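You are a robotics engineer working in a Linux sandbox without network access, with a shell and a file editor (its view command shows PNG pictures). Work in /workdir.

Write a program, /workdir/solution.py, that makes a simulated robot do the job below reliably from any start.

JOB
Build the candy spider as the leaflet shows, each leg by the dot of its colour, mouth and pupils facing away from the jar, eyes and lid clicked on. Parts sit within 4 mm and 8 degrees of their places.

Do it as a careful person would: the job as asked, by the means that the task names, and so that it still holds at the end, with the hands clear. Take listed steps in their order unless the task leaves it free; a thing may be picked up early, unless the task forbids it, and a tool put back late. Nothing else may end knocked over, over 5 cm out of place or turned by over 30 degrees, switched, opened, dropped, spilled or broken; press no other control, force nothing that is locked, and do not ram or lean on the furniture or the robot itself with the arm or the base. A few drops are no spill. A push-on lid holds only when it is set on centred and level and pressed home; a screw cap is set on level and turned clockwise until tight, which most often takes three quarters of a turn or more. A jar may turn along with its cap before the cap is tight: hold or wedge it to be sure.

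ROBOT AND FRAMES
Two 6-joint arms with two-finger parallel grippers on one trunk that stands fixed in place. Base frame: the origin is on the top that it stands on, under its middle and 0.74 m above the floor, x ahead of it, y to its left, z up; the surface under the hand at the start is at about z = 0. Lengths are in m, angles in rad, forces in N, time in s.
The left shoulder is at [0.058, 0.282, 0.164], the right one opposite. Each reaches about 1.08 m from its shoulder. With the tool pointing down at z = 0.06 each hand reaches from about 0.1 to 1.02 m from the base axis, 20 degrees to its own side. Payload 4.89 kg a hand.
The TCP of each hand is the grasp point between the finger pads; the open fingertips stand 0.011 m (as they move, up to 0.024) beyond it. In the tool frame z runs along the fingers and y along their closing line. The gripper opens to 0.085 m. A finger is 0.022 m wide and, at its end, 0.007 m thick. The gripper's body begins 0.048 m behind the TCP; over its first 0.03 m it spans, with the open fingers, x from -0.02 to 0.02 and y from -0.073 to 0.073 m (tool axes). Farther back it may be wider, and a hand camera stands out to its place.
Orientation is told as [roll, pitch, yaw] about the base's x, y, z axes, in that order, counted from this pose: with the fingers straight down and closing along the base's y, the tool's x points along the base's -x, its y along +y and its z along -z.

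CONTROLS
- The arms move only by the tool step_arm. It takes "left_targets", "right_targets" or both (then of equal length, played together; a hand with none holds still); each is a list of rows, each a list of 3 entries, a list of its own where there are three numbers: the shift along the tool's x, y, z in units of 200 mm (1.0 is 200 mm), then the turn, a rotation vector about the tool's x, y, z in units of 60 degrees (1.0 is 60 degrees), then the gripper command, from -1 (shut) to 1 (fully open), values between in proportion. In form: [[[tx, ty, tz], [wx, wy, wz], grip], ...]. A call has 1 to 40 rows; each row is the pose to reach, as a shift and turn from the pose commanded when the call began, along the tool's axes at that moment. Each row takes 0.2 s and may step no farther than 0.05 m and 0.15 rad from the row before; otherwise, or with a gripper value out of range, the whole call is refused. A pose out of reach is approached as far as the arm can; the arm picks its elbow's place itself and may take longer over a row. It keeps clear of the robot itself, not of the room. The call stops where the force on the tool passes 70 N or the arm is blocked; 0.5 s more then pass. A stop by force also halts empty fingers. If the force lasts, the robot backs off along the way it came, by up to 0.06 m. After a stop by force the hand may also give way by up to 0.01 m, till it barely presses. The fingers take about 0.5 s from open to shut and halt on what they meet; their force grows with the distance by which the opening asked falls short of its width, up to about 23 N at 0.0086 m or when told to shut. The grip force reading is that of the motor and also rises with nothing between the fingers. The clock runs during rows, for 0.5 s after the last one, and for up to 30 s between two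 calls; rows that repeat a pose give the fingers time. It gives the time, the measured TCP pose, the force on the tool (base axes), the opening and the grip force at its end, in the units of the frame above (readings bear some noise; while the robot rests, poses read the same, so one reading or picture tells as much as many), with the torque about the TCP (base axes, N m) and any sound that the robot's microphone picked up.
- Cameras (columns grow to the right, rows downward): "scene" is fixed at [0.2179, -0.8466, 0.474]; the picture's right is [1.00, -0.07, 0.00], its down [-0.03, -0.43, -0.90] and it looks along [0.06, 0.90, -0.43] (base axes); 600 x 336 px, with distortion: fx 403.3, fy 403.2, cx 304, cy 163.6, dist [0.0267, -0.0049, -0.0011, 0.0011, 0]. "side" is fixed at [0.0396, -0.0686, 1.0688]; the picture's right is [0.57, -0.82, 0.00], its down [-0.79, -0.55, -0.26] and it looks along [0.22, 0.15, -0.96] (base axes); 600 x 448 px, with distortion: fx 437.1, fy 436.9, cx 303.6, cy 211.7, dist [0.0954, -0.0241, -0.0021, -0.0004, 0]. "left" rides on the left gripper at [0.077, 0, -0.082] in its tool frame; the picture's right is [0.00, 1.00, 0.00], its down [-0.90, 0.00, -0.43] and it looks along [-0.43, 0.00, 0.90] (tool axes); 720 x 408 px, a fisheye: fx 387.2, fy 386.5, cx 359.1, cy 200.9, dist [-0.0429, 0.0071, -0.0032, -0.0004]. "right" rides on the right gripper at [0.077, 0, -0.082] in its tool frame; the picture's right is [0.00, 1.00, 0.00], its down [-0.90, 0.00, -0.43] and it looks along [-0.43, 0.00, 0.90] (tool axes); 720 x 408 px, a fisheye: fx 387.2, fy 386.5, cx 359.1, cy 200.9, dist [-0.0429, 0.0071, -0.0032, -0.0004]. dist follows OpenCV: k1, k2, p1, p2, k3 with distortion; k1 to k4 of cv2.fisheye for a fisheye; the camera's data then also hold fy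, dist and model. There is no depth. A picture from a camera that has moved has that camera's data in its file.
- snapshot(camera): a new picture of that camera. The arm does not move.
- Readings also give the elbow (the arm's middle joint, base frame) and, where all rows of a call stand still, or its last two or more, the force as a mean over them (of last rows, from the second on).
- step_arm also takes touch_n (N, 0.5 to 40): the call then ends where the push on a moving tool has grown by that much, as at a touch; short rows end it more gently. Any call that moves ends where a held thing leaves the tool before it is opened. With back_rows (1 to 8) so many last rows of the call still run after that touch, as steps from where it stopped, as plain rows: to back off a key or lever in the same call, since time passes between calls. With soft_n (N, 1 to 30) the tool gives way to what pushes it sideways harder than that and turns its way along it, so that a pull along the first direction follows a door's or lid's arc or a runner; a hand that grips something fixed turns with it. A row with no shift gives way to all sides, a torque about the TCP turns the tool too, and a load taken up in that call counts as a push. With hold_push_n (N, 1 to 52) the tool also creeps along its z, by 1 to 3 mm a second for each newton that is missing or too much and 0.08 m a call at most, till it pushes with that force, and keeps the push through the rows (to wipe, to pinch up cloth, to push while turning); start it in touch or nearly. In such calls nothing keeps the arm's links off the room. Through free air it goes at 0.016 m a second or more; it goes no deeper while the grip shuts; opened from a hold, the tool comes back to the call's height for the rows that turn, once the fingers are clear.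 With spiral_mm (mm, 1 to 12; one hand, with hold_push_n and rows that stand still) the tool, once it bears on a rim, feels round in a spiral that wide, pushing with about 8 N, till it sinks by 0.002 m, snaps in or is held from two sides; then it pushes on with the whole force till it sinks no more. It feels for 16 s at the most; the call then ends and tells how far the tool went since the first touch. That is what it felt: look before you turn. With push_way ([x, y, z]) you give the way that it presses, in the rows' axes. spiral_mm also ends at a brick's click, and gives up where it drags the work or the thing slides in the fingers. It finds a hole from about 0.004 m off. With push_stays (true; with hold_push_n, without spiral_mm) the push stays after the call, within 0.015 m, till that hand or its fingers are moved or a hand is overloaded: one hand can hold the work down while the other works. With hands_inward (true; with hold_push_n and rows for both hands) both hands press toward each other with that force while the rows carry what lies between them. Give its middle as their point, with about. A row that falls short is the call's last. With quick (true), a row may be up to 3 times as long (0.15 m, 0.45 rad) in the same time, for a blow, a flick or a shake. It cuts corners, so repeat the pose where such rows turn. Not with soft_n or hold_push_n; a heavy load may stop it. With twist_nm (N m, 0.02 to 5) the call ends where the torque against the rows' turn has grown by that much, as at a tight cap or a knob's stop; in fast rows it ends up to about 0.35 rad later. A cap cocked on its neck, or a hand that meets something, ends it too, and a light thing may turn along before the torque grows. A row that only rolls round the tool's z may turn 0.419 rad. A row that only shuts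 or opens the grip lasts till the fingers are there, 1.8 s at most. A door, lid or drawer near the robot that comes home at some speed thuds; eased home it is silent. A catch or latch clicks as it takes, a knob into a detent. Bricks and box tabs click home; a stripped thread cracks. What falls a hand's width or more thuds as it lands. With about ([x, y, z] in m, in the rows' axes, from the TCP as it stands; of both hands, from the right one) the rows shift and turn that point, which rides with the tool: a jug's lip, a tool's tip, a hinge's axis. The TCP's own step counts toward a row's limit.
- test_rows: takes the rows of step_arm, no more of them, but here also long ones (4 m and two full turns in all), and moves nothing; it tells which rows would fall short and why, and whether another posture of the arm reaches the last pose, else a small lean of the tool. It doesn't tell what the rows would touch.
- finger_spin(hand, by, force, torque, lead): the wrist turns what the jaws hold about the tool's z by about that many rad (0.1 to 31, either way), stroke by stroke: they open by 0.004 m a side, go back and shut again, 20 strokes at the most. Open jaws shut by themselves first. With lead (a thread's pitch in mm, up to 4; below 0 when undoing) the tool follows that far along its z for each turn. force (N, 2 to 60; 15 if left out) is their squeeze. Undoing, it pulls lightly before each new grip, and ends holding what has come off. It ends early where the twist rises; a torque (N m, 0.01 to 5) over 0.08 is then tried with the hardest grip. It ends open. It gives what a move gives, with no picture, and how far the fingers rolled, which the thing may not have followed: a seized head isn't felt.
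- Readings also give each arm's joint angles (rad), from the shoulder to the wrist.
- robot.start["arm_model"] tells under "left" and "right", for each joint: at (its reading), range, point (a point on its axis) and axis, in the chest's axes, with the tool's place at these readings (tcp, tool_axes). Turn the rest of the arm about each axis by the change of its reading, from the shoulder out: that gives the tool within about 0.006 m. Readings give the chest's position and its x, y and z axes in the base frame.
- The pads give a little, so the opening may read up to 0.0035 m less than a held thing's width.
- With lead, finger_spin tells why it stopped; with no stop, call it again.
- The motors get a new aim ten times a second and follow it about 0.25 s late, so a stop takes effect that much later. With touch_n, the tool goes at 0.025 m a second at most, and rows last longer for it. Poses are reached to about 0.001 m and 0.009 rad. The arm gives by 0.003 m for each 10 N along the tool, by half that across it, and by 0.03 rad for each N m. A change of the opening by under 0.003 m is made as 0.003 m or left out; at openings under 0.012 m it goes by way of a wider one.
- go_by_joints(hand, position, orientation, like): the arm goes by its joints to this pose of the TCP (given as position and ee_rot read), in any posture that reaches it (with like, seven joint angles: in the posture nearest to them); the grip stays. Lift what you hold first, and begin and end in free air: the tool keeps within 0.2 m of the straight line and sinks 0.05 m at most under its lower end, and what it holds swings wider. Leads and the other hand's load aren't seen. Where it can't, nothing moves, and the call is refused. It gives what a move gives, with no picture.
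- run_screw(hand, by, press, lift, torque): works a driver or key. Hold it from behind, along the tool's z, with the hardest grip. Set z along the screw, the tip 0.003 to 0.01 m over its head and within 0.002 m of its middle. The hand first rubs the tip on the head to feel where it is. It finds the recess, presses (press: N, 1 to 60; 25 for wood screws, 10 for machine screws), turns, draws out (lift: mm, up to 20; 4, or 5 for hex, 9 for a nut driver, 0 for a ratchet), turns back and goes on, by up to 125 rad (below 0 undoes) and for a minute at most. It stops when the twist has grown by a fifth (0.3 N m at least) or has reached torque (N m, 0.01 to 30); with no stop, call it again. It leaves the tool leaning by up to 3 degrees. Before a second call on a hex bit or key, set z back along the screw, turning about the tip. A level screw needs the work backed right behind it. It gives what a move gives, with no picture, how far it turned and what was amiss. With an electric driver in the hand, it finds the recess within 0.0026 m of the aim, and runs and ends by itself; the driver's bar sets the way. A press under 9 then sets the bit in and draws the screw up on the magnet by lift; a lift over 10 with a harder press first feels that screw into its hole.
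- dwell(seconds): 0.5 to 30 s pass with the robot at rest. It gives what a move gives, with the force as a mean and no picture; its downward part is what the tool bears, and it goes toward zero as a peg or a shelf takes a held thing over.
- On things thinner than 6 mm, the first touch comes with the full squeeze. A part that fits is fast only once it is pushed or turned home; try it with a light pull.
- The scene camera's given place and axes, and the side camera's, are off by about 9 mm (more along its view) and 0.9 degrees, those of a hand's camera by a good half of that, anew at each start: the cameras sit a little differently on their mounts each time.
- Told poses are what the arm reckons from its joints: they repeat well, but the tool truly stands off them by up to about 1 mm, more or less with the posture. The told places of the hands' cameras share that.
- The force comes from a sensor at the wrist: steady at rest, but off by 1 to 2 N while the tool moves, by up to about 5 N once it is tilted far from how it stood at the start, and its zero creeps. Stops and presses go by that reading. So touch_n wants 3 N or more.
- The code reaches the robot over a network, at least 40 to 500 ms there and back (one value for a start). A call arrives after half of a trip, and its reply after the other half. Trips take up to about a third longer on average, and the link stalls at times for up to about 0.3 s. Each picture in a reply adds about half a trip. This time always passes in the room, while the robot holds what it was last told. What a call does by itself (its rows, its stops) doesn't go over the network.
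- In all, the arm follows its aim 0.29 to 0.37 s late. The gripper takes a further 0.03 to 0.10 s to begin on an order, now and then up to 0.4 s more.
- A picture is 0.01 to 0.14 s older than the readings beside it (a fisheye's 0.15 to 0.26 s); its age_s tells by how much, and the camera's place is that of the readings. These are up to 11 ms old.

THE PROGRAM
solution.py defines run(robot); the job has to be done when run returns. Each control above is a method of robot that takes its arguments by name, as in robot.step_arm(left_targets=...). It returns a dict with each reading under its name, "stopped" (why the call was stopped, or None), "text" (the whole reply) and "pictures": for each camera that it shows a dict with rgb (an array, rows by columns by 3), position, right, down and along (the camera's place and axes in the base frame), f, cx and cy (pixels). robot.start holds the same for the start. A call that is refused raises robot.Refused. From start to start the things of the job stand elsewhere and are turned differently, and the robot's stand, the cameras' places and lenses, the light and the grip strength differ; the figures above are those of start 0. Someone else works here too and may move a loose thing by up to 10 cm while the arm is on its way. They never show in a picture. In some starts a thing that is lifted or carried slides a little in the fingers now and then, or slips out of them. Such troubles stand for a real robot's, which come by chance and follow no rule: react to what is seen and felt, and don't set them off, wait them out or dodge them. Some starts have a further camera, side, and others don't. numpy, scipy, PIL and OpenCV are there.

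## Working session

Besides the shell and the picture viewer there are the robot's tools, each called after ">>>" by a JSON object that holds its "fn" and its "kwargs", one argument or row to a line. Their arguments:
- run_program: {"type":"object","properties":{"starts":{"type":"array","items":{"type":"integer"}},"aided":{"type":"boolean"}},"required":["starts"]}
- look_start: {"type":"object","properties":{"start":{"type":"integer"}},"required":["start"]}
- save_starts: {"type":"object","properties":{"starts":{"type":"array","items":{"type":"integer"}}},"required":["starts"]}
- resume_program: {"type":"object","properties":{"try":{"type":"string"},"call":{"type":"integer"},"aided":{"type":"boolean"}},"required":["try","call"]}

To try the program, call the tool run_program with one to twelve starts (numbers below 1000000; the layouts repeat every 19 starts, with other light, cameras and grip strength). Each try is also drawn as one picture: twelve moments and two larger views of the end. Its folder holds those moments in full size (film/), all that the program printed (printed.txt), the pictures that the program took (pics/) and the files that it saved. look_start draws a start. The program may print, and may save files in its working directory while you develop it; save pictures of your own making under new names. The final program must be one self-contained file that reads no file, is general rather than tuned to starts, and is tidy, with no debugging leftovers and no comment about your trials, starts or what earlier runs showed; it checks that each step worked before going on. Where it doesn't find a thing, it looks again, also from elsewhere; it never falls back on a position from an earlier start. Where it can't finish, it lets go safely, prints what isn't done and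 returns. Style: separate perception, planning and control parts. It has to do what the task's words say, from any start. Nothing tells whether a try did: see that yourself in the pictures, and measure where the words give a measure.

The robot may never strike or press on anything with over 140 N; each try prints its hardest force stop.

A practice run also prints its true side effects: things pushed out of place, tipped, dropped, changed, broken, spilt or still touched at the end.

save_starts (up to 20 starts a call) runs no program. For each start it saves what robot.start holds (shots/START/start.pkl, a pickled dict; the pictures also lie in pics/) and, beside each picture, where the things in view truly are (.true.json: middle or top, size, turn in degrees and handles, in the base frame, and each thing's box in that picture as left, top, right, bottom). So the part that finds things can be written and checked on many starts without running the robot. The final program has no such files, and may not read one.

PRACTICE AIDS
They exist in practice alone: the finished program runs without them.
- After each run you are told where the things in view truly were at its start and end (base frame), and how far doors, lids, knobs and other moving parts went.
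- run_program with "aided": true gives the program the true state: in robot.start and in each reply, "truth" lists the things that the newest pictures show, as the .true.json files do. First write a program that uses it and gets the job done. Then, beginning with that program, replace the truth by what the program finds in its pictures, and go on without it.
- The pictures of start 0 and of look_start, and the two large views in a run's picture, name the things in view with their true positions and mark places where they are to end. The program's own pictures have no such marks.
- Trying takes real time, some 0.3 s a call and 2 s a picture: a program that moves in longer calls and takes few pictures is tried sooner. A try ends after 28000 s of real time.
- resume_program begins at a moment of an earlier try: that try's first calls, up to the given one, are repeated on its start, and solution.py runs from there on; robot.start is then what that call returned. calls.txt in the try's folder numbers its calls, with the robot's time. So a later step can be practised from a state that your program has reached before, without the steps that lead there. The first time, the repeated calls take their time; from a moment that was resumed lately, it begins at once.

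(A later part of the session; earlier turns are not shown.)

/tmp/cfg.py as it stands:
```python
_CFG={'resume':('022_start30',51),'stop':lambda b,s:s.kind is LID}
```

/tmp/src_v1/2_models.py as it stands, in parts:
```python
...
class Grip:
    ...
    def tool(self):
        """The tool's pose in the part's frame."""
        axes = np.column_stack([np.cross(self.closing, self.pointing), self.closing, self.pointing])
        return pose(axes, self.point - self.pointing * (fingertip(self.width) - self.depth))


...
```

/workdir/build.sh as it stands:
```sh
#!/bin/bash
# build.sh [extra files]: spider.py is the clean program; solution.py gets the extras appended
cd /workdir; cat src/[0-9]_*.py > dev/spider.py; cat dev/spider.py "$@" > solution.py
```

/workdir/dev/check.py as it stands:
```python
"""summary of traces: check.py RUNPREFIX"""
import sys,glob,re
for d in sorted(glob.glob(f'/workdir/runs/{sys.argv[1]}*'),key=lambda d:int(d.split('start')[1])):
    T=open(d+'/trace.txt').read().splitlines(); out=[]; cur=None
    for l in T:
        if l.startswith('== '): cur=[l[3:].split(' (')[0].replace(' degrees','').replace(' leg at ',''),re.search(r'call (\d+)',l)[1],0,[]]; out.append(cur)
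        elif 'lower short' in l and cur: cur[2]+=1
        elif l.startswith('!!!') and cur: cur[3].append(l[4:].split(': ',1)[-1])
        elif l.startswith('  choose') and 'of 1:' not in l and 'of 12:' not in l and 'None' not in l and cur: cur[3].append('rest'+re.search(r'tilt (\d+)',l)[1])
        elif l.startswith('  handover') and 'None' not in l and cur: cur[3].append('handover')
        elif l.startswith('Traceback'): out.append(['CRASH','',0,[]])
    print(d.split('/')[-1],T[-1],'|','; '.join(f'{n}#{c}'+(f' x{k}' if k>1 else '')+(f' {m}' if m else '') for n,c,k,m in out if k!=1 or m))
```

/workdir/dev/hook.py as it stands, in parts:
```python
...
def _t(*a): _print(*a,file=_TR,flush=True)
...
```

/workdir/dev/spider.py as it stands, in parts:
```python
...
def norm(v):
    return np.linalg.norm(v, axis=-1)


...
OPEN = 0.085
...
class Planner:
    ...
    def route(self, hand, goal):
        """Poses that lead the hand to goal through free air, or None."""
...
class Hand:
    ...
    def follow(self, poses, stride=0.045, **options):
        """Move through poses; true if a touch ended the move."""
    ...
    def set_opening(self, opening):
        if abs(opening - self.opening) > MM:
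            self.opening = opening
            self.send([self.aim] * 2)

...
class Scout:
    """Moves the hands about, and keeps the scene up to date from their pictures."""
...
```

>>> {"fn": "run_program", "kwargs": {
  "starts": [101,102,103,104,105,106,107,108,109,110],
  "aided": true
}}

```text
start 101: the program ran to its end; ended at 1022 s after 421 calls; force stops 0; side effects: none; picture: runs/026_start101/film.png
truly, at the start (base frame, m): spider body middle [0.368, -0.01, 0.017], turned -90.0 degrees; long spider leg middle [0.264, 0.22, 0.051], turned 90.0 degrees; short spider leg middle [0.264, -0.23, 0.044], turned -90.0 degrees; short spider leg middle [0.324, -0.23, 0.044], turned -90.0 degrees; long spider leg middle [0.324, 0.22, 0.051], turned 90.0 degrees; long spider leg middle [0.384, 0.22, 0.051], turned 90.0 degrees; short spider leg middle [0.384, -0.23, 0.044], turned -90.0 degrees; short spider leg middle [0.444, -0.23, 0.044], turned -90.0 degrees; long spider leg middle [0.444, 0.22, 0.051], turned 90.0 degrees; spider head middle [0.203, 0.344, 0.034], turned -54.0 degrees; globe jar middle [0.518, -0.314, 0.044], turned 123.0 degrees; googly eye middle [0.384, 0.32, 0.017], turned -134.0 degrees; googly eye middle [0.498, 0.249, 0.017], turned -107.0 degrees; cobweb lid middle [0.329, -0.419, 0.014], turned -177.0 degrees; candy spider leaflet middle [0.644, -0.01, 0.133], turned -90.0 degrees; spider board middle [0.374, -0.01, 0.014], turned -90.0 degrees
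truly, at the end (base frame, m): spider body middle [0.369, -0.01, 0.017], turned -90.0 degrees; long spider leg middle [0.29, 0.042, 0.051], turned 141.0 degrees; short spider leg middle [0.333, 0.06, 0.044], turned 107.0 degrees; short spider leg middle [0.333, -0.08, 0.044], turned -107.0 degrees; long spider leg middle [0.419, -0.062, 0.051], turned -39.0 degrees; long spider leg middle [0.419, 0.042, 0.051], turned 39.0 degrees; short spider leg middle [0.375, -0.08, 0.044], turned -73.0 degrees; short spider leg middle [0.376, 0.06, 0.044], turned 73.0 degrees; long spider leg middle [0.289, -0.062, 0.051], turned -141.0 degrees; spider head middle [0.29, -0.01, 0.046], turned -90.0 degrees; globe jar middle [0.432, -0.01, 0.05], turned 86.0 degrees; googly eye middle [0.287, 0.003, 0.083], turned -90.0 degrees; googly eye middle [0.287, -0.023, 0.083], turned -90.0 degrees; cobweb lid middle [0.432, -0.01, 0.086], turned 46.0 degrees

start 102: the program ran to its end; ended at 1045 s after 428 calls; force stops 0; side effects: none; picture: runs/026_start102/film.png
truly, at the start (base frame, m): spider body middle [0.368, -0.01, 0.017], turned -90.0 degrees; long spider leg middle [0.264, 0.22, 0.051], turned 90.0 degrees; short spider leg middle [0.264, -0.23, 0.044], turned -90.0 degrees; short spider leg middle [0.324, -0.23, 0.044], turned -90.0 degrees; long spider leg middle [0.324, 0.22, 0.051], turned 90.0 degrees; long spider leg middle [0.384, 0.22, 0.051], turned 90.0 degrees; short spider leg middle [0.384, -0.23, 0.044], turned -90.0 degrees; short spider leg middle [0.444, -0.23, 0.044], turned -90.0 degrees; long spider leg middle [0.444, 0.22, 0.051], turned 90.0 degrees; spider head middle [0.223, 0.354, 0.04], turned 61.0 degrees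; globe jar middle [0.504, -0.349, 0.044], turned 130.0 degrees; googly eye middle [0.396, 0.412, 0.017], turned -23.0 degrees; googly eye middle [0.491, 0.328, 0.017], turned 132.0 degrees; cobweb lid middle [0.306, -0.429, 0.014], turned 55.0 degrees; candy spider leaflet middle [0.644, -0.01, 0.133], turned -90.0 degrees; spider board middle [0.374, -0.01, 0.014], turned -90.0 degrees
truly, at the end (base frame, m): spider body middle [0.369, -0.01, 0.017], turned -90.0 degrees; long spider leg middle [0.29, 0.042, 0.051], turned 141.0 degrees; short spider leg middle [0.333, 0.06, 0.044], turned 107.0 degrees; short spider leg middle [0.333, -0.08, 0.044], turned -107.0 degrees; long spider leg middle [0.419, -0.062, 0.051], turned -39.0 degrees; long spider leg middle [0.419, 0.043, 0.051], turned 39.0 degrees; short spider leg middle [0.375, -0.08, 0.044], turned -73.0 degrees; short spider leg middle [0.376, 0.06, 0.044], turned 73.0 degrees; long spider leg middle [0.29, -0.062, 0.051], turned -141.0 degrees; spider head middle [0.29, -0.01, 0.046], turned -90.0 degrees; globe jar middle [0.433, -0.01, 0.05], turned -123.0 degrees; googly eye middle [0.287, 0.003, 0.083], turned -91.0 degrees; googly eye middle [0.287, -0.023, 0.083], turned -91.0 degrees; cobweb lid middle [0.433, -0.01, 0.086], turned 106.0 degrees

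start 103: the program ran to its end; ended at 1114 s after 446 calls; force stops 0; side effects: none; picture: runs/026_start103/film.png
truly, at the start (base frame, m): spider body middle [0.368, -0.01, 0.017], turned -90.0 degrees; long spider leg middle [0.264, 0.22, 0.051], turned 90.0 degrees; short spider leg middle [0.264, -0.23, 0.044], turned -90.0 degrees; short spider leg middle [0.324, -0.23, 0.044], turned -90.0 degrees; long spider leg middle [0.324, 0.22, 0.051], turned 90.0 degrees; long spider leg middle [0.384, 0.22, 0.051], turned 90.0 degrees; short spider leg middle [0.384, -0.23, 0.044], turned -90.0 degrees; short spider leg middle [0.444, -0.23, 0.044], turned -90.0 degrees; long spider leg middle [0.444, 0.22, 0.051], turned 90.0 degrees; spider head middle [0.225, 0.395, 0.04], turned -137.0 degrees; globe jar middle [0.483, -0.412, 0.044], turned 6.0 degrees; googly eye middle [0.412, 0.416, 0.017], turned -179.0 degrees; googly eye middle [0.493, 0.477, 0.011], turned -156.0 degrees; cobweb lid middle [0.284, -0.345, 0.014], turned -90.0 degrees; candy spider leaflet middle [0.646, -0.05, 0.133], turned -90.0 degrees; spider board middle [0.374, -0.01, 0.014], turned -90.0 degrees
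truly, at the end (base frame, m): spider body middle [0.369, -0.01, 0.017], turned -90.0 degrees; long spider leg middle [0.29, 0.042, 0.051], turned 141.0 degrees; short spider leg middle [0.333, 0.06, 0.044], turned 107.0 degrees; short spider leg middle [0.333, -0.08, 0.044], turned -107.0 degrees; long spider leg middle [0.418, -0.062, 0.051], turned -39.0 degrees; long spider leg middle [0.418, 0.043, 0.051], turned 39.0 degrees; short spider leg middle [0.375, -0.08, 0.044], turned -73.0 degrees; short spider leg middle [0.376, 0.06, 0.044], turned 73.0 degrees; long spider leg middle [0.289, -0.062, 0.051], turned -141.0 degrees; spider head middle [0.29, -0.01, 0.046], turned -91.0 degrees; globe jar middle [0.433, -0.01, 0.05], turned 77.0 degrees; googly eye middle [0.287, -0.023, 0.083], turned -90.0 degrees; googly eye middle [0.288, 0.003, 0.083], turned -90.0 degrees; cobweb lid middle [0.433, -0.01, 0.086], turned -44.0 degrees

start 104: the program ran to its end; ended at 1169 s after 486 calls; force stops 0; side effects: none; picture: runs/026_start104/film.png
truly, at the start (base frame, m): spider body middle [0.368, -0.01, 0.017], turned -90.0 degrees; long spider leg middle [0.264, 0.22, 0.051], turned 90.0 degrees; short spider leg middle [0.264, -0.23, 0.044], turned -90.0 degrees; short spider leg middle [0.324, -0.23, 0.044], turned -90.0 degrees; long spider leg middle [0.324, 0.22, 0.051], turned 90.0 degrees; long spider leg middle [0.384, 0.22, 0.051], turned 90.0 degrees; short spider leg middle [0.384, -0.23, 0.044], turned -90.0 degrees; short spider leg middle [0.444, -0.23, 0.044], turned -90.0 degrees; long spider leg middle [0.444, 0.22, 0.051], turned 90.0 degrees; spider head middle [0.245, 0.356, 0.04], turned -101.0 degrees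; globe jar middle [0.467, -0.364, 0.044], turned -111.0 degrees; googly eye middle [0.417, 0.313, 0.017], turned 100.0 degrees; googly eye middle [0.502, 0.251, 0.017], turned 161.0 degrees; cobweb lid middle [0.291, -0.344, 0.014], turned 178.0 degrees; candy spider leaflet middle [0.644, -0.01, 0.133], turned -90.0 degrees; spider board middle [0.374, -0.01, 0.014], turned -90.0 degrees
truly, at the end (base frame, m): spider body middle [0.368, -0.011, 0.017], turned -91.0 degrees; long spider leg middle [0.291, 0.043, 0.051], turned 139.0 degrees; short spider leg middle [0.334, 0.059, 0.044], turned 106.0 degrees; short spider leg middle [0.331, -0.08, 0.044], turned -108.0 degrees; long spider leg middle [0.417, -0.065, 0.051], turned -40.0 degrees; long spider leg middle [0.419, 0.039, 0.051], turned 38.0 degrees; short spider leg middle [0.373, -0.081, 0.044], turned -75.0 degrees; short spider leg middle [0.377, 0.058, 0.044], turned 71.0 degrees; long spider leg middle [0.288, -0.062, 0.051], turned -143.0 degrees; spider head middle [0.29, -0.01, 0.046], turned -92.0 degrees; globe jar middle [0.431, -0.013, 0.05], turned -171.0 degrees; googly eye middle [0.286, -0.022, 0.083], turned -93.0 degrees; googly eye middle [0.287, 0.003, 0.083], turned -91.0 degrees; cobweb lid middle [0.431, -0.013, 0.086], turned 134.0 degrees
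first look: the right camera doesn't show the body's dots where they were

start 105: the program ran to its end; ended at 1135 s after 401 calls; force stops 0; side effects: none; picture: runs/026_start105/film.png
truly, at the start (base frame, m): spider body middle [0.318, -0.06, 0.017], turned -90.0 degrees; long spider leg middle [0.214, 0.17, 0.051], turned 90.0 degrees; short spider leg middle [0.214, -0.28, 0.044], turned -90.0 degrees; short spider leg middle [0.274, -0.28, 0.044], turned -90.0 degrees; long spider leg middle [0.274, 0.17, 0.051], turned 90.0 degrees; long spider leg middle [0.334, 0.17, 0.051], turned 90.0 degrees; short spider leg middle [0.334, -0.28, 0.044], turned -90.0 degrees; short spider leg middle [0.394, -0.28, 0.044], turned -90.0 degrees; long spider leg middle [0.394, 0.17, 0.051], turned 90.0 degrees; spider head middle [0.229, 0.268, 0.04], turned -38.0 degrees; globe jar middle [0.378, -0.377, 0.044], turned -109.0 degrees; googly eye middle [0.301, 0.304, 0.017], turned 111.0 degrees; googly eye middle [0.438, 0.333, 0.017], turned -18.0 degrees; cobweb lid middle [0.25, -0.419, 0.014], turned -112.0 degrees; candy spider leaflet middle [0.594, -0.06, 0.133], turned -90.0 degrees
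truly, at the end (base frame, m): spider body middle [0.319, -0.06, 0.017], turned -90.0 degrees; long spider leg middle [0.24, -0.112, 0.051], turned -141.0 degrees; short spider leg middle [0.283, 0.01, 0.044], turned 107.0 degrees; short spider leg middle [0.283, -0.13, 0.044], turned -107.0 degrees; long spider leg middle [0.239, -0.008, 0.051], turned 141.0 degrees; long spider leg middle [0.369, -0.008, 0.051], turned 39.0 degrees; short spider leg middle [0.325, -0.13, 0.044], turned -73.0 degrees; short spider leg middle [0.326, 0.01, 0.044], turned 73.0 degrees; long spider leg middle [0.368, -0.112, 0.051], turned -39.0 degrees; spider head middle [0.24, -0.06, 0.046], turned -89.0 degrees; globe jar middle [0.383, -0.059, 0.05], turned 78.0 degrees; googly eye middle [0.237, -0.073, 0.083], turned -91.0 degrees; googly eye middle [0.237, -0.047, 0.083], turned -91.0 degrees; cobweb lid middle [0.383, -0.059, 0.086], turned -74.0 degrees

start 106: the program ran to its end; ended at 1011 s after 422 calls; force stops 0; side effects: none; picture: runs/026_start106/film.png
truly, at the start (base frame, m): spider body middle [0.318, -0.06, 0.017], turned -90.0 degrees; long spider leg middle [0.214, 0.17, 0.051], turned 90.0 degrees; short spider leg middle [0.214, -0.28, 0.044], turned -90.0 degrees; short spider leg middle [0.274, -0.28, 0.044], turned -90.0 degrees; long spider leg middle [0.274, 0.17, 0.051], turned 90.0 degrees; long spider leg middle [0.334, 0.17, 0.051], turned 90.0 degrees; short spider leg middle [0.334, -0.28, 0.044], turned -90.0 degrees; short spider leg middle [0.394, -0.28, 0.044], turned -90.0 degrees; long spider leg middle [0.394, 0.17, 0.051], turned 90.0 degrees; spider head middle [0.183, 0.32, 0.04], turned 165.0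 degrees; globe jar middle [0.308, -0.557, 0.03], turned 33.0 degrees; googly eye middle [0.325, 0.325, 0.017], turned -170.0 degrees; googly eye middle [0.408, 0.328, 0.017], turned 143.0 degrees; cobweb lid middle [0.265, -0.382, 0.014], turned -17.0 degrees; candy spider leaflet middle [0.597, -0.089, 0.133], turned -90.0 degrees; spider board middle [0.324, -0.06, 0.014], turned -90.0 degrees
truly, at the end (base frame, m): spider body middle [0.319, -0.06, 0.017], turned -90.0 degrees; long spider leg middle [0.24, -0.008, 0.051], turned 141.0 degrees; short spider leg middle [0.283, 0.01, 0.044], turned 107.0 degrees; short spider leg middle [0.283, -0.13, 0.044], turned -107.0 degrees; long spider leg middle [0.369, -0.112, 0.051], turned -39.0 degrees; long spider leg middle [0.368, -0.008, 0.051], turned 39.0 degrees; short spider leg middle [0.325, -0.13, 0.044], turned -73.0 degrees; short spider leg middle [0.326, 0.01, 0.044], turned 73.0 degrees; long spider leg middle [0.24, -0.113, 0.051], turned -141.0 degrees; spider head middle [0.24, -0.06, 0.046], turned -90.0 degrees; globe jar middle [0.382, -0.06, 0.05], turned 145.0 degrees; googly eye middle [0.237, -0.073, 0.083], turned -91.0 degrees; googly eye middle [0.237, -0.047, 0.083], turned -90.0 degrees; cobweb lid middle [0.383, -0.06, 0.087], turned -177.0 degrees

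start 107: the program ran to its end; ended at 1008 s after 416 calls; force stops 0; side effects: none; picture: runs/026_start107/film.png
truly, at the start (base frame, m): spider body middle [0.318, -0.11, 0.017], turned -90.0 degrees; long spider leg middle [0.214, 0.12, 0.051], turned 90.0 degrees; short spider leg middle [0.214, -0.33, 0.044], turned -90.0 degrees; short spider leg middle [0.274, -0.33, 0.044], turned -90.0 degrees; long spider leg middle [0.274, 0.12, 0.051], turned 90.0 degrees; long spider leg middle [0.334, 0.12, 0.051], turned 90.0 degrees; short spider leg middle [0.334, -0.33, 0.044], turned -90.0 degrees; short spider leg middle [0.394, -0.33, 0.044], turned -90.0 degrees; long spider leg middle [0.394, 0.12, 0.051], turned 90.0 degrees; spider head middle [0.097, 0.155, 0.034], turned -65.0 degrees; globe jar middle [0.431, -0.509, 0.044], turned 172.0 degrees; googly eye middle [0.332, 0.206, 0.017], turned 30.0 degrees; googly eye middle [0.37, 0.26, 0.017], turned -179.0 degrees; cobweb lid middle [0.275, -0.481, 0.014], turned 32.0 degrees; candy spider leaflet middle [0.594, -0.11, 0.133], turned -90.0 degrees; spider board middle [0.324, -0.11, 0.014], turned -90.0 degrees
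truly, at the end (base frame, m): spider body middle [0.319, -0.11, 0.017], turned -90.0 degrees; long spider leg middle [0.24, -0.162, 0.051], turned -141.0 degrees; short spider leg middle [0.283, -0.04, 0.044], turned 107.0 degrees; short spider leg middle [0.283, -0.18, 0.044], turned -107.0 degrees; long spider leg middle [0.239, -0.058, 0.051], turned 141.0 degrees; long spider leg middle [0.369, -0.058, 0.051], turned 39.0 degrees; short spider leg middle [0.325, -0.18, 0.044], turned -73.0 degrees; short spider leg middle [0.326, -0.04, 0.044], turned 73.0 degrees; long spider leg middle [0.369, -0.162, 0.051], turned -39.0 degrees; spider head middle [0.24, -0.11, 0.046], turned -90.0 degrees; globe jar middle [0.382, -0.11, 0.05], turned -175.0 degrees; googly eye middle [0.237, -0.123, 0.083], turned -91.0 degrees; googly eye middle [0.237, -0.097, 0.083], turned -90.0 degrees; cobweb lid middle [0.382, -0.11, 0.086], turned 137.0 degrees

start 108: the program ran to its end; ended at 1388 s after 500 calls; force stops 0; side effects: none; picture: runs/026_start108/film.png
truly, at the start (base frame, m): spider body middle [0.368, -0.11, 0.017], turned -90.0 degrees; long spider leg middle [0.264, 0.12, 0.051], turned 90.0 degrees; short spider leg middle [0.264, -0.33, 0.044], turned -90.0 degrees; short spider leg middle [0.324, -0.33, 0.044], turned -90.0 degrees; long spider leg middle [0.324, 0.12, 0.051], turned 90.0 degrees; long spider leg middle [0.384, 0.12, 0.051], turned 90.0 degrees; short spider leg middle [0.384, -0.33, 0.044], turned -90.0 degrees; short spider leg middle [0.444, -0.33, 0.044], turned -90.0 degrees; long spider leg middle [0.444, 0.12, 0.051], turned 90.0 degrees; spider head middle [0.222, 0.243, 0.04], turned 162.0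 degrees; globe jar middle [0.487, -0.487, 0.044], turned 149.0 degrees; googly eye middle [0.387, 0.225, 0.017], turned 165.0 degrees; googly eye middle [0.444, 0.382, 0.011], turned -170.0 degrees; cobweb lid middle [0.288, -0.495, 0.014], turned 5.0 degrees; candy spider leaflet middle [0.644, -0.11, 0.133], turned -90.0 degrees; spider board middle [0.374, -0.11, 0.014], turned -90.0 degrees
truly, at the end (base frame, m): spider body middle [0.369, -0.11, 0.017], turned -90.0 degrees; long spider leg middle [0.29, -0.058, 0.051], turned 141.0 degrees; short spider leg middle [0.333, -0.04, 0.044], turned 107.0 degrees; short spider leg middle [0.333, -0.18, 0.044], turned -107.0 degrees; long spider leg middle [0.418, -0.162, 0.051], turned -39.0 degrees; long spider leg middle [0.418, -0.058, 0.051], turned 39.0 degrees; short spider leg middle [0.375, -0.18, 0.044], turned -73.0 degrees; short spider leg middle [0.375, -0.04, 0.044], turned 73.0 degrees; long spider leg middle [0.29, -0.163, 0.051], turned -141.0 degrees; spider head middle [0.29, -0.11, 0.046], turned -90.0 degrees; globe jar middle [0.432, -0.11, 0.05], turned 106.0 degrees; googly eye middle [0.287, -0.123, 0.083], turned -90.0 degrees; googly eye middle [0.287, -0.098, 0.083], turned -91.0 degrees; cobweb lid middle [0.432, -0.11, 0.086], turned 167.0 degrees
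right eye: the eye left the fingers

start 109: the program ran to its end; ended at 1140 s after 465 calls; force stops 0; side effects: none; picture: runs/026_start109/film.png
truly, at the start (base frame, m): spider body middle [0.318, -0.06, 0.017], turned -90.0 degrees; long spider leg middle [0.214, 0.17, 0.051], turned 90.0 degrees; short spider leg middle [0.214, -0.28, 0.044], turned -90.0 degrees; short spider leg middle [0.274, -0.28, 0.044], turned -90.0 degrees; long spider leg middle [0.274, 0.17, 0.051], turned 90.0 degrees; long spider leg middle [0.334, 0.17, 0.051], turned 90.0 degrees; short spider leg middle [0.334, -0.28, 0.044], turned -90.0 degrees; short spider leg middle [0.394, -0.28, 0.044], turned -90.0 degrees; long spider leg middle [0.394, 0.17, 0.051], turned 90.0 degrees; spider head middle [0.153, 0.248, 0.034], turned 66.0 degrees; globe jar middle [0.446, -0.434, 0.044], turned 149.0 degrees; googly eye middle [0.328, 0.418, 0.011], turned 68.0 degrees; googly eye middle [0.45, 0.285, 0.017], turned 77.0 degrees; cobweb lid middle [0.281, -0.418, 0.014], turned -70.0 degrees; candy spider leaflet middle [0.596, -0.104, 0.133], turned -90.0 degrees; spider board middle [0.324, -0.06, 0.014], turned -90.0 degrees
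truly, at the end (base frame, m): spider body middle [0.319, -0.06, 0.017], turned -90.0 degrees; long spider leg middle [0.239, -0.008, 0.051], turned 142.0 degrees; short spider leg middle [0.283, 0.01, 0.044], turned 107.0 degrees; short spider leg middle [0.283, -0.13, 0.044], turned -107.0 degrees; long spider leg middle [0.368, -0.112, 0.051], turned -39.0 degrees; long spider leg middle [0.368, -0.008, 0.051], turned 39.0 degrees; short spider leg middle [0.325, -0.13, 0.044], turned -73.0 degrees; short spider leg middle [0.325, 0.01, 0.044], turned 73.0 degrees; long spider leg middle [0.239, -0.112, 0.051], turned -141.0 degrees; spider head middle [0.24, -0.06, 0.046], turned -90.0 degrees; globe jar middle [0.383, -0.06, 0.05], turned -135.0 degrees; googly eye middle [0.237, -0.047, 0.083], turned -91.0 degrees; googly eye middle [0.237, -0.073, 0.083], turned -90.0 degrees; cobweb lid middle [0.383, -0.06, 0.086], turned -75.0 degrees

start 110: the program ran to its end; ended at 1125 s after 405 calls; force stops 0; side effects: none; picture: runs/026_start110/film.png
truly, at the start (base frame, m): spider body middle [0.368, -0.01, 0.017], turned -90.0 degrees; long spider leg middle [0.264, 0.22, 0.051], turned 90.0 degrees; short spider leg middle [0.264, -0.23, 0.044], turned -90.0 degrees; short spider leg middle [0.324, -0.23, 0.044], turned -90.0 degrees; long spider leg middle [0.324, 0.22, 0.051], turned 90.0 degrees; long spider leg middle [0.384, 0.22, 0.051], turned 90.0 degrees; short spider leg middle [0.384, -0.23, 0.044], turned -90.0 degrees; short spider leg middle [0.444, -0.23, 0.044], turned -90.0 degrees; long spider leg middle [0.444, 0.22, 0.051], turned 90.0 degrees; spider head middle [0.175, 0.281, 0.034], turned 92.0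 degrees; globe jar middle [0.448, -0.382, 0.044], turned -36.0 degrees; googly eye middle [0.355, 0.298, 0.017], turned 19.0 degrees; googly eye middle [0.511, 0.27, 0.017], turned -159.0 degrees; cobweb lid middle [0.301, -0.445, 0.013], turned -176.0 degrees; candy spider leaflet middle [0.644, -0.01, 0.133], turned -90.0 degrees; spider board middle [0.374, -0.01, 0.014], turned -90.0 degrees
truly, at the end (base frame, m): spider body middle [0.369, -0.01, 0.017], turned -90.0 degrees; long spider leg middle [0.289, 0.042, 0.051], turned 142.0 degrees; short spider leg middle [0.333, 0.06, 0.044], turned 107.0 degrees; short spider leg middle [0.333, -0.08, 0.044], turned -107.0 degrees; long spider leg middle [0.419, -0.062, 0.051], turned -39.0 degrees; long spider leg middle [0.418, 0.042, 0.051], turned 39.0 degrees; short spider leg middle [0.375, -0.08, 0.044], turned -73.0 degrees; short spider leg middle [0.376, 0.06, 0.044], turned 73.0 degrees; long spider leg middle [0.29, -0.062, 0.051], turned -141.0 degrees; spider head middle [0.29, -0.01, 0.046], turned -90.0 degrees; globe jar middle [0.433, -0.01, 0.05], turned 174.0 degrees; googly eye middle [0.287, -0.023, 0.083], turned -91.0 degrees; googly eye middle [0.287, 0.003, 0.083], turned -90.0 degrees; cobweb lid middle [0.433, -0.01, 0.087], turned -136.0 degrees
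```

```bash
cd /workdir; ./py dev/check.py 026; grep -h "heard" runs/026_start101/trace.txt | cut -c1-260; for s in 101 102 103 104 105 106 107 108 109 110; do echo -n "$s snaps: "; grep -c "snap" runs/026_start$s/trace.txt; done; grep -h -o "heard[^']*" runs/026*/trace.txt | sort | uniq -c
```

```text
026_start101 END 421 903s | head#286 ['rest0']
026_start102 END 428 901s | head#291 ['rest0']
026_start103 END 446 971s | head#287 ['rest0']; right eye#381 ['rest0']
026_start104 END 486 978s | head#349 ['rest0']
026_start105 END 401 964s | 
026_start106 END 422 902s | orange-107#135 x3
026_start107 END 416 876s | 
026_start108 END 500 1078s | orange-73#115 x2; orange-107#142 x3; right eye#389 ['rest0', 'the eye left the fingers']; right eye#426 ['rest90']; right eye#436 ['rest0']
026_start109 END 465 966s | lid#78 ['rest0']; right eye#382 ['rest90']; right eye#403 ['rest0']
026_start110 END 405 948s | 
    #113 r n14 t274 [ 0.432  -0.0102  0.117 ] F [0.4 0.9 2.1] w 0.0 {'touch_n': 24} stopped in row 13 (right hand): the force on the tool changed by as much as was  ['heard: snap']
    #374 l n14 t875 [ 0.2877 -0.0255  0.1175] F [-0.4 -0.6  2.1] w 0.0 {'touch_n': 24} stopped in row 14 (left hand): the force on the tool changed by as much as was a ['heard: snap']
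    #419 l n14 t1014 [0.2866 0.0026 0.1177] F [-0.1 -0.7  2.7] w 0.0 {'touch_n': 24} stopped in row 13 (left hand): the force on the tool changed by as much as was a ['heard: snap']
101 snaps: 3
102 snaps: 3
103 snaps: 3
104 snaps: 3
105 snaps: 3
106 snaps: 3
107 snaps: 3
108 snaps: 3
109 snaps: 3
110 snaps: 3
     30 heard: snap
      1 heard: thud
```

```bash
cd /workdir && for s in 106 108; do grep -A42 "^== orange leg at -107" runs/026_start$s/trace.txt | grep -v "register\|  #.* n[0-9]* t.*w 0.0[0-9]*   $" | cut -c1-170; done
```

```text
== orange leg at -107 degrees (call 135, 332s)
  choose orange leg of 1: right cl [0. 1. 0.] po [ 0.  0. -1.] at [0.028 0.    0.058] open 0.036 goal [ 0.293 -0.097  0.028] tilt 0 0.0s
  confirm orange leg [140] d [ 0.2 -0.4  0.2] s0.70 ERR [-0.2  0.1  0.4] yaw -0.0 tilt 0.1/0
    #141 r n11 t334 [ 0.2736 -0.2739  0.0841] F [-0.1 -0.2  0.3] w 0.0363 {'touch_n': 5}  
  refit orange leg [148, 149] d [-0.2 -0.2  0.2] r [0.1 0.1 0. ] s0.56 ERR [ 0.5 -0.2  0.6] yaw 0.1 tilt 0.3/1
  misfit orange leg 4.2mm 0.2deg tip [0.  0.5 4.1] rot [ 0.1 -0.1  0.1]
    #151 r n11 t354 [ 0.2853 -0.1234  0.0977] F [-1.1 -0.3  0.4] w 0.012 {'touch_n': 6.0} stopped in row 6 (right hand): the force on the tool changed by as much as was a
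  lower short 12.4 1.9s
  refit orange leg [152, 153] d [-0.3 -0.2  0.2] r [ 0.1  0.1 -0. ] s0.57 ERR [ 0.5 -0.2  0.5] yaw 0.2 tilt 0.3/0
  misfit orange leg 12.1mm 0.3deg tip [ 0.   0.2 11.9] rot [ 0.  -0.2  0.2]
  refit orange leg [155, 156] d [-0.3 -0.2  0.2] r [0.1 0.1 0. ] s0.54 ERR [ 0.6 -0.1  0.8] yaw 0.2 tilt 0.3/1
  misfit orange leg 1.5mm 0.2deg tip [1.5 0.4 0.3] rot [ 0.2 -0.1  0.1]
    #158 r n11 t359 [ 0.2856 -0.1217  0.0994] F [ 0.2 -0.1  0.7] w 0.012 {'touch_n': 6.0} stopped in row 5 (right hand): the force on the tool changed by as much as was a
  lower short 14.2 1.3s
  refit orange leg [159, 160] d [-0.2 -0.2  0.3] r [0.1 0.1 0. ] s0.55 ERR [-0.1  0.6  0.2] yaw 0.2 tilt 0.4/1
  misfit orange leg 13.9mm 0.2deg tip [-1.9  0.2 13.7] rot [ 0.2 -0.1  0.1]
  refit orange leg [162, 163] d [-0.3 -0.2  0.2] r [0.1 0.1 0. ] s0.54 ERR [0.6 0.4 0.6] yaw 0.2 tilt 0.4/0
  misfit orange leg 3.3mm 0.3deg tip [-3.2  0.   0. ] rot [ 0.2 -0.2  0.1]
  refit orange leg [165, 166] d [-0.3 -0.2  0.3] r [0.1 0.2 0. ] s0.56 ERR [0.3 0.4 0.3] yaw 0.2 tilt 0.3/0
  misfit orange leg 0.3mm 0.2deg tip [-0.1 -0.2 -0.2] rot [ 0.1 -0.2  0.1]
    #168 r n11 t367 [ 0.2846 -0.1246  0.0857] F [0.4 3.2 1.6] w 0.012 {'touch_n': 6.0}  
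  lower short 0.9 3.5s
== orange leg at -107 degrees (call 142, 342s)
  choose orange leg of 1: right cl [0. 1. 0.] po [ 0.  0. -1.] at [0.028 0.    0.058] open 0.036 goal [ 0.343 -0.146  0.028] tilt 0 0.0s
  confirm orange leg [147] d [ 0.2 -0.   0. ] s0.70 ERR [0.1 0.5 0.2] yaw 0.1 tilt 0.1/0
    #148 r n11 t389 [ 0.3241 -0.3231  0.0835] F [-0.1  0.1  0.6] w 0.0363 {'touch_n': 5}  
  refit orange leg [154, 155] d [-0.1  0.1  0.5] r [ 0.   0.1 -0. ] s0.57 ERR [0.3 0.8 0.5] yaw -0.1 tilt 0.2/0
  misfit orange leg 4.7mm 0.2deg tip [-0.1  0.3  4.7] rot [-0.2  0.1 -0.1]
    #157 r n11 t409 [ 0.3351 -0.173   0.0966] F [-0.6  0.3 -0.2] w 0.0121 {'touch_n': 6.0} stopped in row 6 (right hand): the force on the tool changed by as much as was 
  lower short 12.4 2.0s
  refit orange leg [158, 159] d [-0.   0.1  0.5] r [ 0.  0. -0.] s0.57 ERR [ 0.3  1.2 -0.4] yaw -0.0 tilt 0.2/0
  misfit orange leg 11.9mm 0.2deg tip [-0.3  0.2 11.9] rot [-0.2  0.  -0.1]
  refit orange leg [161, 162] d [0.  0.1 0.4] r [ 0.   0.1 -0. ] s0.57 ERR [ 0.2  0.8 -0.1] yaw -0.0 tilt 0.2/0
  misfit orange leg 1.5mm 0.2deg tip [1.5 0.1 0.1] rot [-0.2  0.  -0.1]
    #164 r n11 t417 [ 0.3358 -0.1717  0.0988] F [0.2 0.  0.7] w 0.0121 {'touch_n': 6.0} stopped in row 5 (right hand): the force on the tool changed by as much as was a 
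  lower short 14.4 1.4s
  refit orange leg [165, 166] d [-0.   0.1  0.5] r [ 0.   0.1 -0. ] s0.55 ERR [ 0.1  0.4 -0.2] yaw -0.0 tilt 0.2/0
  misfit orange leg 14.2mm 0.1deg tip [-1.8  0.5 14.1] rot [-0.1  0.  -0.1]
  refit orange leg [168, 169] d [-0.   0.1  0.4] r [ 0.  0. -0.] s0.55 ERR [-0.3  0.3 -0.1] yaw -0.0 tilt 0.2/0
  misfit orange leg 3.1mm 0.2deg tip [-3.1  0.3  0.1] rot [-0.2 -0.  -0.1]
  refit orange leg [171, 172] d [0.  0.1 0.4] r [ 0.   0.1 -0. ] s0.57 ERR [-0.2  0.7 -0.2] yaw -0.0 tilt 0.3/0
  misfit orange leg 0.3mm 0.2deg tip [-0.3  0.2  0.1] rot [-0.1  0.1 -0.1]
    #174 r n11 t429 [ 0.3345 -0.1743  0.0852] F [0.8 4.6 2.1] w 0.0121 {'touch_n': 6.0}  
  lower short 1.2 3.8s
```

```bash
cd /workdir && for d in runs/01[4-9]* runs/02*; do n=$(grep -c "left the fingers" $d/printed.txt 2>/dev/null); m=$(grep -c "no longer where\|doesn't lie\|slid too" $d/printed.txt 2>/dev/null); echo -n "$(basename $d):$n/$m  "; done; echo; grep -B12 -A30 "left the fingers" runs/026_start108/trace.txt | cut -c1-200
```

```text
014_start1:0/0  014_start3:0/0  015_start1:1/7  015_start3:0/0  016_start1:0/0  017_start1:0/0  018_start1:0/0  018_start2:0/1  018_start3:0/0  019_start11:0/1  019_start14:2/0  019_start15:1/0  019_start4:2/0  019_start8:0/0  020_start4:0/0  021_start14:0/0  022_start10:0/0  022_start17:0/0  022_start18:0/0  022_start30:0/0  022_start32:0/0  022_start35:0/0  022_start6:0/0  022_start7:0/0  023_start30:0/0  023_start6:0/0  024_start6:0/0  025_start30:0/0  026_start101:0/0  026_start102:0/0  026_start103:0/0  026_start104:0/0  026_start105:0/0  026_start106:0/0  026_start107:0/0  026_start108:1/0  026_start109:0/0  026_start110:0/0  
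  locate eye [392, 394, 397, 400] at [0.4444 0.3825 0.0108] tilt 78 s0.69 m0.98 ERR [ 0.4  0.5 -0.2] yaw 48.8 tilt 77.6/77 0.8s
  locate eye [392, 394, 397, 400] at [0.5534 0.4676 0.0109] tilt 0 s0.20 m0.24 ERR [109.4  85.6  -0.1] yaw -69.2 tilt 0.0/77 0.4s
  choose eye of 1: None 0.6s
  handover None | None 0.0s
  choose eye of 60: left cl [0.27 0.96 0.  ] po [-0.83  0.23 -0.5 ] at [ 0.018 -0.005  0.022] open 0.046 goal [0.485 0.27  0.009] tilt 0 2.0s
    #401 l n13 t1062 [0.447  0.3628 0.0736] F [-0.3 -1.3  0.7] w 0.0853   
    #402 l n2 t1064 [0.4461 0.3622 0.0736] F [-0.5 -1.2  0.7] w 0.0459   
  confirm eye [403] d [ 0.1 -0.4  0.2] s0.73 ERR [ 0.5  0.1 -0. ] yaw 48.8 tilt 77.6/77
    #404 l n11 t1068 [0.4453 0.3766 0.0307] F [-0.7 -2.   0.8] w 0.0459 {'touch_n': 5}  
    #405 l n2 t1069 [0.4453 0.3765 0.0306] F [-0.6 -1.7  0.7] w 0.0211   
    #406 l n4 t1071 [0.4454 0.3765 0.0506] F [-0.2 -0.8  0.1] w 0.0211   
    #407 l n20 t1074 [0.4629 0.3226 0.1003] F [ 0.4 -1.   1. ] w 0.0  stopped in row 11 (left hand): the held thing left the tool; the commanded pose  ['heard: thud']
!!! right eye: the eye left the fingers
    #408 l n5 t1077 [0.4629 0.3222 0.1307] F [ 0.5 -0.8  0.7] w 0.0 {'touch_n': 15}  
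    #409 l n5 t1079 [0.4495 0.349  0.0561] F [ 0.9 -1.8  0.7] w 0.0   
    #410 l n2 t1081 [0.4495 0.3489 0.0561] F [ 1.  -1.7  1. ] w 0.0853   
    #412 l n23 t1087 [0.4578 0.31   0.0708] F [-2.4 -0.1  2.8] w 0.0853   
    #414 l n31 t1095 [0.4805 0.3381 0.0657] F [ 1.8 -1.9  1.1] w 0.0853   
    #416 l n40 t1105 [0.4921 0.3131 0.0996] F [ 1.6 -2.1 -0.1] w 0.0853   
    #417 l n6 t1107 [0.4929 0.312  0.0666] F [ 0.9 -2.4  0.1] w 0.0853   
  locate eye [411, 413, 415, 418] at [0.4685 0.3143 0.0081] tilt 89 s0.18 m0.24 ERR [  8.5 -65.7  -2.9] yaw 99.4 tilt 89.2/144 0.7s
  locate eye [411, 413, 415, 418] at [0.4598 0.38   0.0114] tilt 156 s0.63 m1.02 ERR [-0.2  0.   0.4] yaw -175.6 tilt 155.5/144 0.5s
    #419 l n10 t1113 [0.4832 0.3773 0.0637] F [ 0.8 -2.5  0.2] w 0.0853   
    #421 l n33 t1121 [0.4579 0.4016 0.065 ] F [-0.4 -0.8  1.5] w 0.0853   
    #423 l n33 t1130 [0.4862 0.3824 0.0622] F [ 3.7 -2.9 -0.6] w 0.0853   
    #425 l n18 t1135 [0.4756 0.3581 0.0623] F [ 2.4 -2.3 -0.7] w 0.0853   
  locate eye [420, 422, 424, 426] at [0.4601 0.3805 0.0111] tilt 154 s0.63 m0.94 ERR [0.1 0.5 0.1] yaw -177.6 tilt 153.5/144 0.7s
  locate eye [420, 422, 424, 426] at [0.5146 0.4237 0.0107] tilt 73 s0.15 m0.15 ERR [54.6 43.7 -0.3] yaw 41.2 tilt 72.6/144 0.4s
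== right eye (call 426, 934s)
  choose eye of 1: None 0.0s
  handover None | None 0.0s
  choose eye of 60: None 0.0s
  choose eye of 42: left cl [ 0.32 -0.95  0.  ] po [-0.67 -0.23  0.71] at [ 0.014  0.005 -0.004] open 0.046 goal [0.485 0.281 0.02 ] tilt 90 0.5s
    #427 l n15 t1142 [0.4568 0.36   0.0739] F [-0.7 -1.4  1. ] w 0.0853   
    #428 l n2 t1144 [0.4567 0.3599 0.0738] F [-0.4 -1.2  1.1] w 0.0465   
  confirm eye [429] d [-0.2  0.3  0.1] s0.47 ERR [-0.1  0.8  0.2] yaw -177.6 tilt 153.5/144
    #430 l n11 t1148 [0.459  0.3745 0.0314] F [-1.  -1.7  0.9] w 0.0465 {'touch_n': 5}  
    #431 l n2 t1150 [0.459  0.3744 0.0317] F [-0.9 -1.6  1.6] w 0.0217   
    #432 l n4 t1151 [0.4588 0.374  0.0512] F [-0.9 -1.   0.4] w 0.0217   
    #433 l n20 t1156 [0.4846 0.2844 0.0546] F [ 2.9 -2.5  0.6] w 0.0217   
    #434 l n15 t1160 [0.4853 0.2849 0.0318] F [ 2.9 -2.4  1. ] w 0.0217 {'touch_n': 3.5} stopped in row 14 (left hand): the force on the tool changed by as much as was a 
  lower short 3.9 3.2s
    #435 l n2 t1162 [0.4853 0.2849 0.0318] F [ 2.5 -2.5 -0.1] w 0.0301   
```

```bash
cd /workdir && for d in 015_start1 019_start14 019_start15 019_start4; do echo $d; grep -B4 "left the fingers" runs/$d/trace.txt | grep "#\|!!!" | cut -c1-170; done
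```

```text
015_start1
    #70 r n2 t168 [ 0.5147 -0.2901  0.0581] F [-0.3 -0.3 -0.1] w 0.082   
    #71 r n2 t170 [ 0.5148 -0.2901  0.0586] F [-1.  -0.3  2.7] w 0.0576   
    #72 r n5 t172 [ 0.5144 -0.2903  0.0859] F [-0.5 -0.4 -1.9] w 0.0576   
    #73 r n23 t174 [ 0.4994 -0.2367  0.1304] F [-0.1 -0.9  0. ] w 0.0  stopped in row 6 (right hand): the held thing left the tool; the commanded pose is now the measured
!!! jar: the jar left the fingers
019_start14
    #249 l n11 t565 [0.2138 0.1611 0.096 ] F [0.6 0.1 0.7] w 0.0357 {'touch_n': 5}  
    #250 l n2 t567 [0.2138 0.1612 0.0962] F [0.8 0.2 1. ] w 0.012   
    #251 l n5 t568 [0.2137 0.1611 0.1221] F [-0.2  0.3 -0.1] w 0.012   
    #252 l n27 t574 [0.2264 0.0945 0.19  ] F [ 1.2  0.7 -0.1] w 0.0  stopped in row 21 (left hand): the held thing left the tool; the commanded pose  
!!! purple leg at 141 degrees: the purple leg left the fingers
    #502 l n11 t1465 [0.3369 0.4313 0.0258] F [-1.   1.4 -1.3] w 0.0459 {'touch_n': 5}  
    #503 l n2 t1466 [0.3365 0.4303 0.0255] F [-0.5  2.3 -0.7] w 0.0213   
    #504 l n4 t1468 [0.3368 0.4312 0.0452] F [-1.   1.5 -2.7] w 0.0213   
    #505 l n31 t1472 [0.3924 0.3728 0.1004] F [-0.4  1.  -1.3] w 0.0  stopped in row 18 (left hand): the held thing left the tool; the commanded pose  
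!!! right eye: the eye left the fingers
019_start15
    #65 r n11 t155 [ 0.4482 -0.3815  0.0576] F [-0.3  0.1  0.4] w 0.0821 {'touch_n': 5}  
    #66 r n2 t157 [ 0.4481 -0.3814  0.0579] F [-0.3  0.4  0.4] w 0.0581   
    #67 r n5 t159 [ 0.448  -0.3813  0.0857] F [ 0.1  0.1 -1.3] w 0.0581   
    #68 r n27 t162 [ 0.4453 -0.3049  0.1599] F [-0.1 -0.7  0.2] w 0.0  stopped in row 8 (right hand): the held thing left the tool; the commanded pose  ['heard: thud']
!!! jar: the jar left the fingers
019_start4
    #205 l n11 t469 [0.3843 0.161  0.0969] F [0.3 0.4 0.5] w 0.0361 {'touch_n': 5}  
    #206 l n2 t471 [0.3842 0.1609 0.097 ] F [0.9 0.3 0.4] w 0.0122   
    #207 l n5 t472 [0.3843 0.1609 0.1227] F [-0.3  0.  -1. ] w 0.0122   
    #208 l n17 t475 [0.3996 0.0646 0.1897] F [-0.2  0.7 -0.6] w 0.0  stopped in row 9 (left hand): the held thing left the tool; the commanded pose i 
!!! purple leg at 39 degrees: the purple leg left the fingers
    #308 l n11 t715 [0.4446 0.1611 0.0966] F [-0.1  0.7 -0.8] w 0.0365 {'touch_n': 5}  
    #309 l n2 t716 [0.4446 0.1611 0.0967] F [-0.1  0.5 -0.3] w 0.0122   
    #310 l n5 t718 [0.4444 0.1612 0.123 ] F [ 0.4  0.3 -1.1] w 0.0122   
    #311 l n40 t722 [0.4253 0.1256 0.2304] F [-0.3  0.2 -0.2] w 0.0  stopped in row 14 (left hand): the held thing left the tool; the commanded pose  ['heard: thud']
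!!! purple leg at -141 degrees: the purple leg left the fingers
```

```bash
cd /workdir && cat > dev/drops.py <<'EOF'
# ---------------- development only: let parts fall, to test the recovery ----------------
_rng=np.random.default_rng(); _seen=set(); _P=_CFG.get('p',{})
_go=Scout.go
def _sgo(s,hand,tool):
    L=hand.load
    if L and id(L.thing) not in _seen and len(_DROPS)<_CFG.get('most',3):
        _seen.add(id(L.thing))
        if _rng.random()<_P.get(L.thing.kind.name.split()[-1],0):
            path=s.planner.route(hand,tool); d=_rng.uniform(0.02,0.09)
            k=next((i for i,p in enumerate(path or []) if norm((p-hand.tool)[:2,3])>d),None)
            if k is not None:
                _DROPS.append(1); hand.follow(path[:k+1]); _t(f'  INJECT drop {L.thing.kind.name} at',hand.tool[:3,3].round(3))
                hand.set_opening(min(hand.width+0.02,OPEN)); hand.set_opening(0.0)
    return _go(s,hand,tool)
_DROPS=[]
Scout.go=_sgo
EOF
echo "_CFG={'p':{'leg':0.25,'jar':0.3,'lid':0.3,'head':0.4,'eye':0.3},'most':3}" > /tmp/cfg.py; ./build.sh /tmp/cfg.py dev/hook.py dev/drops.py
sed -i "s/        elif l.startswith('Traceback')/        elif 'INJECT' in l and cur: cur[3].append('INJ')\n        elif l.startswith('Traceback')/" dev/check.py
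```

```text
(no output)
```

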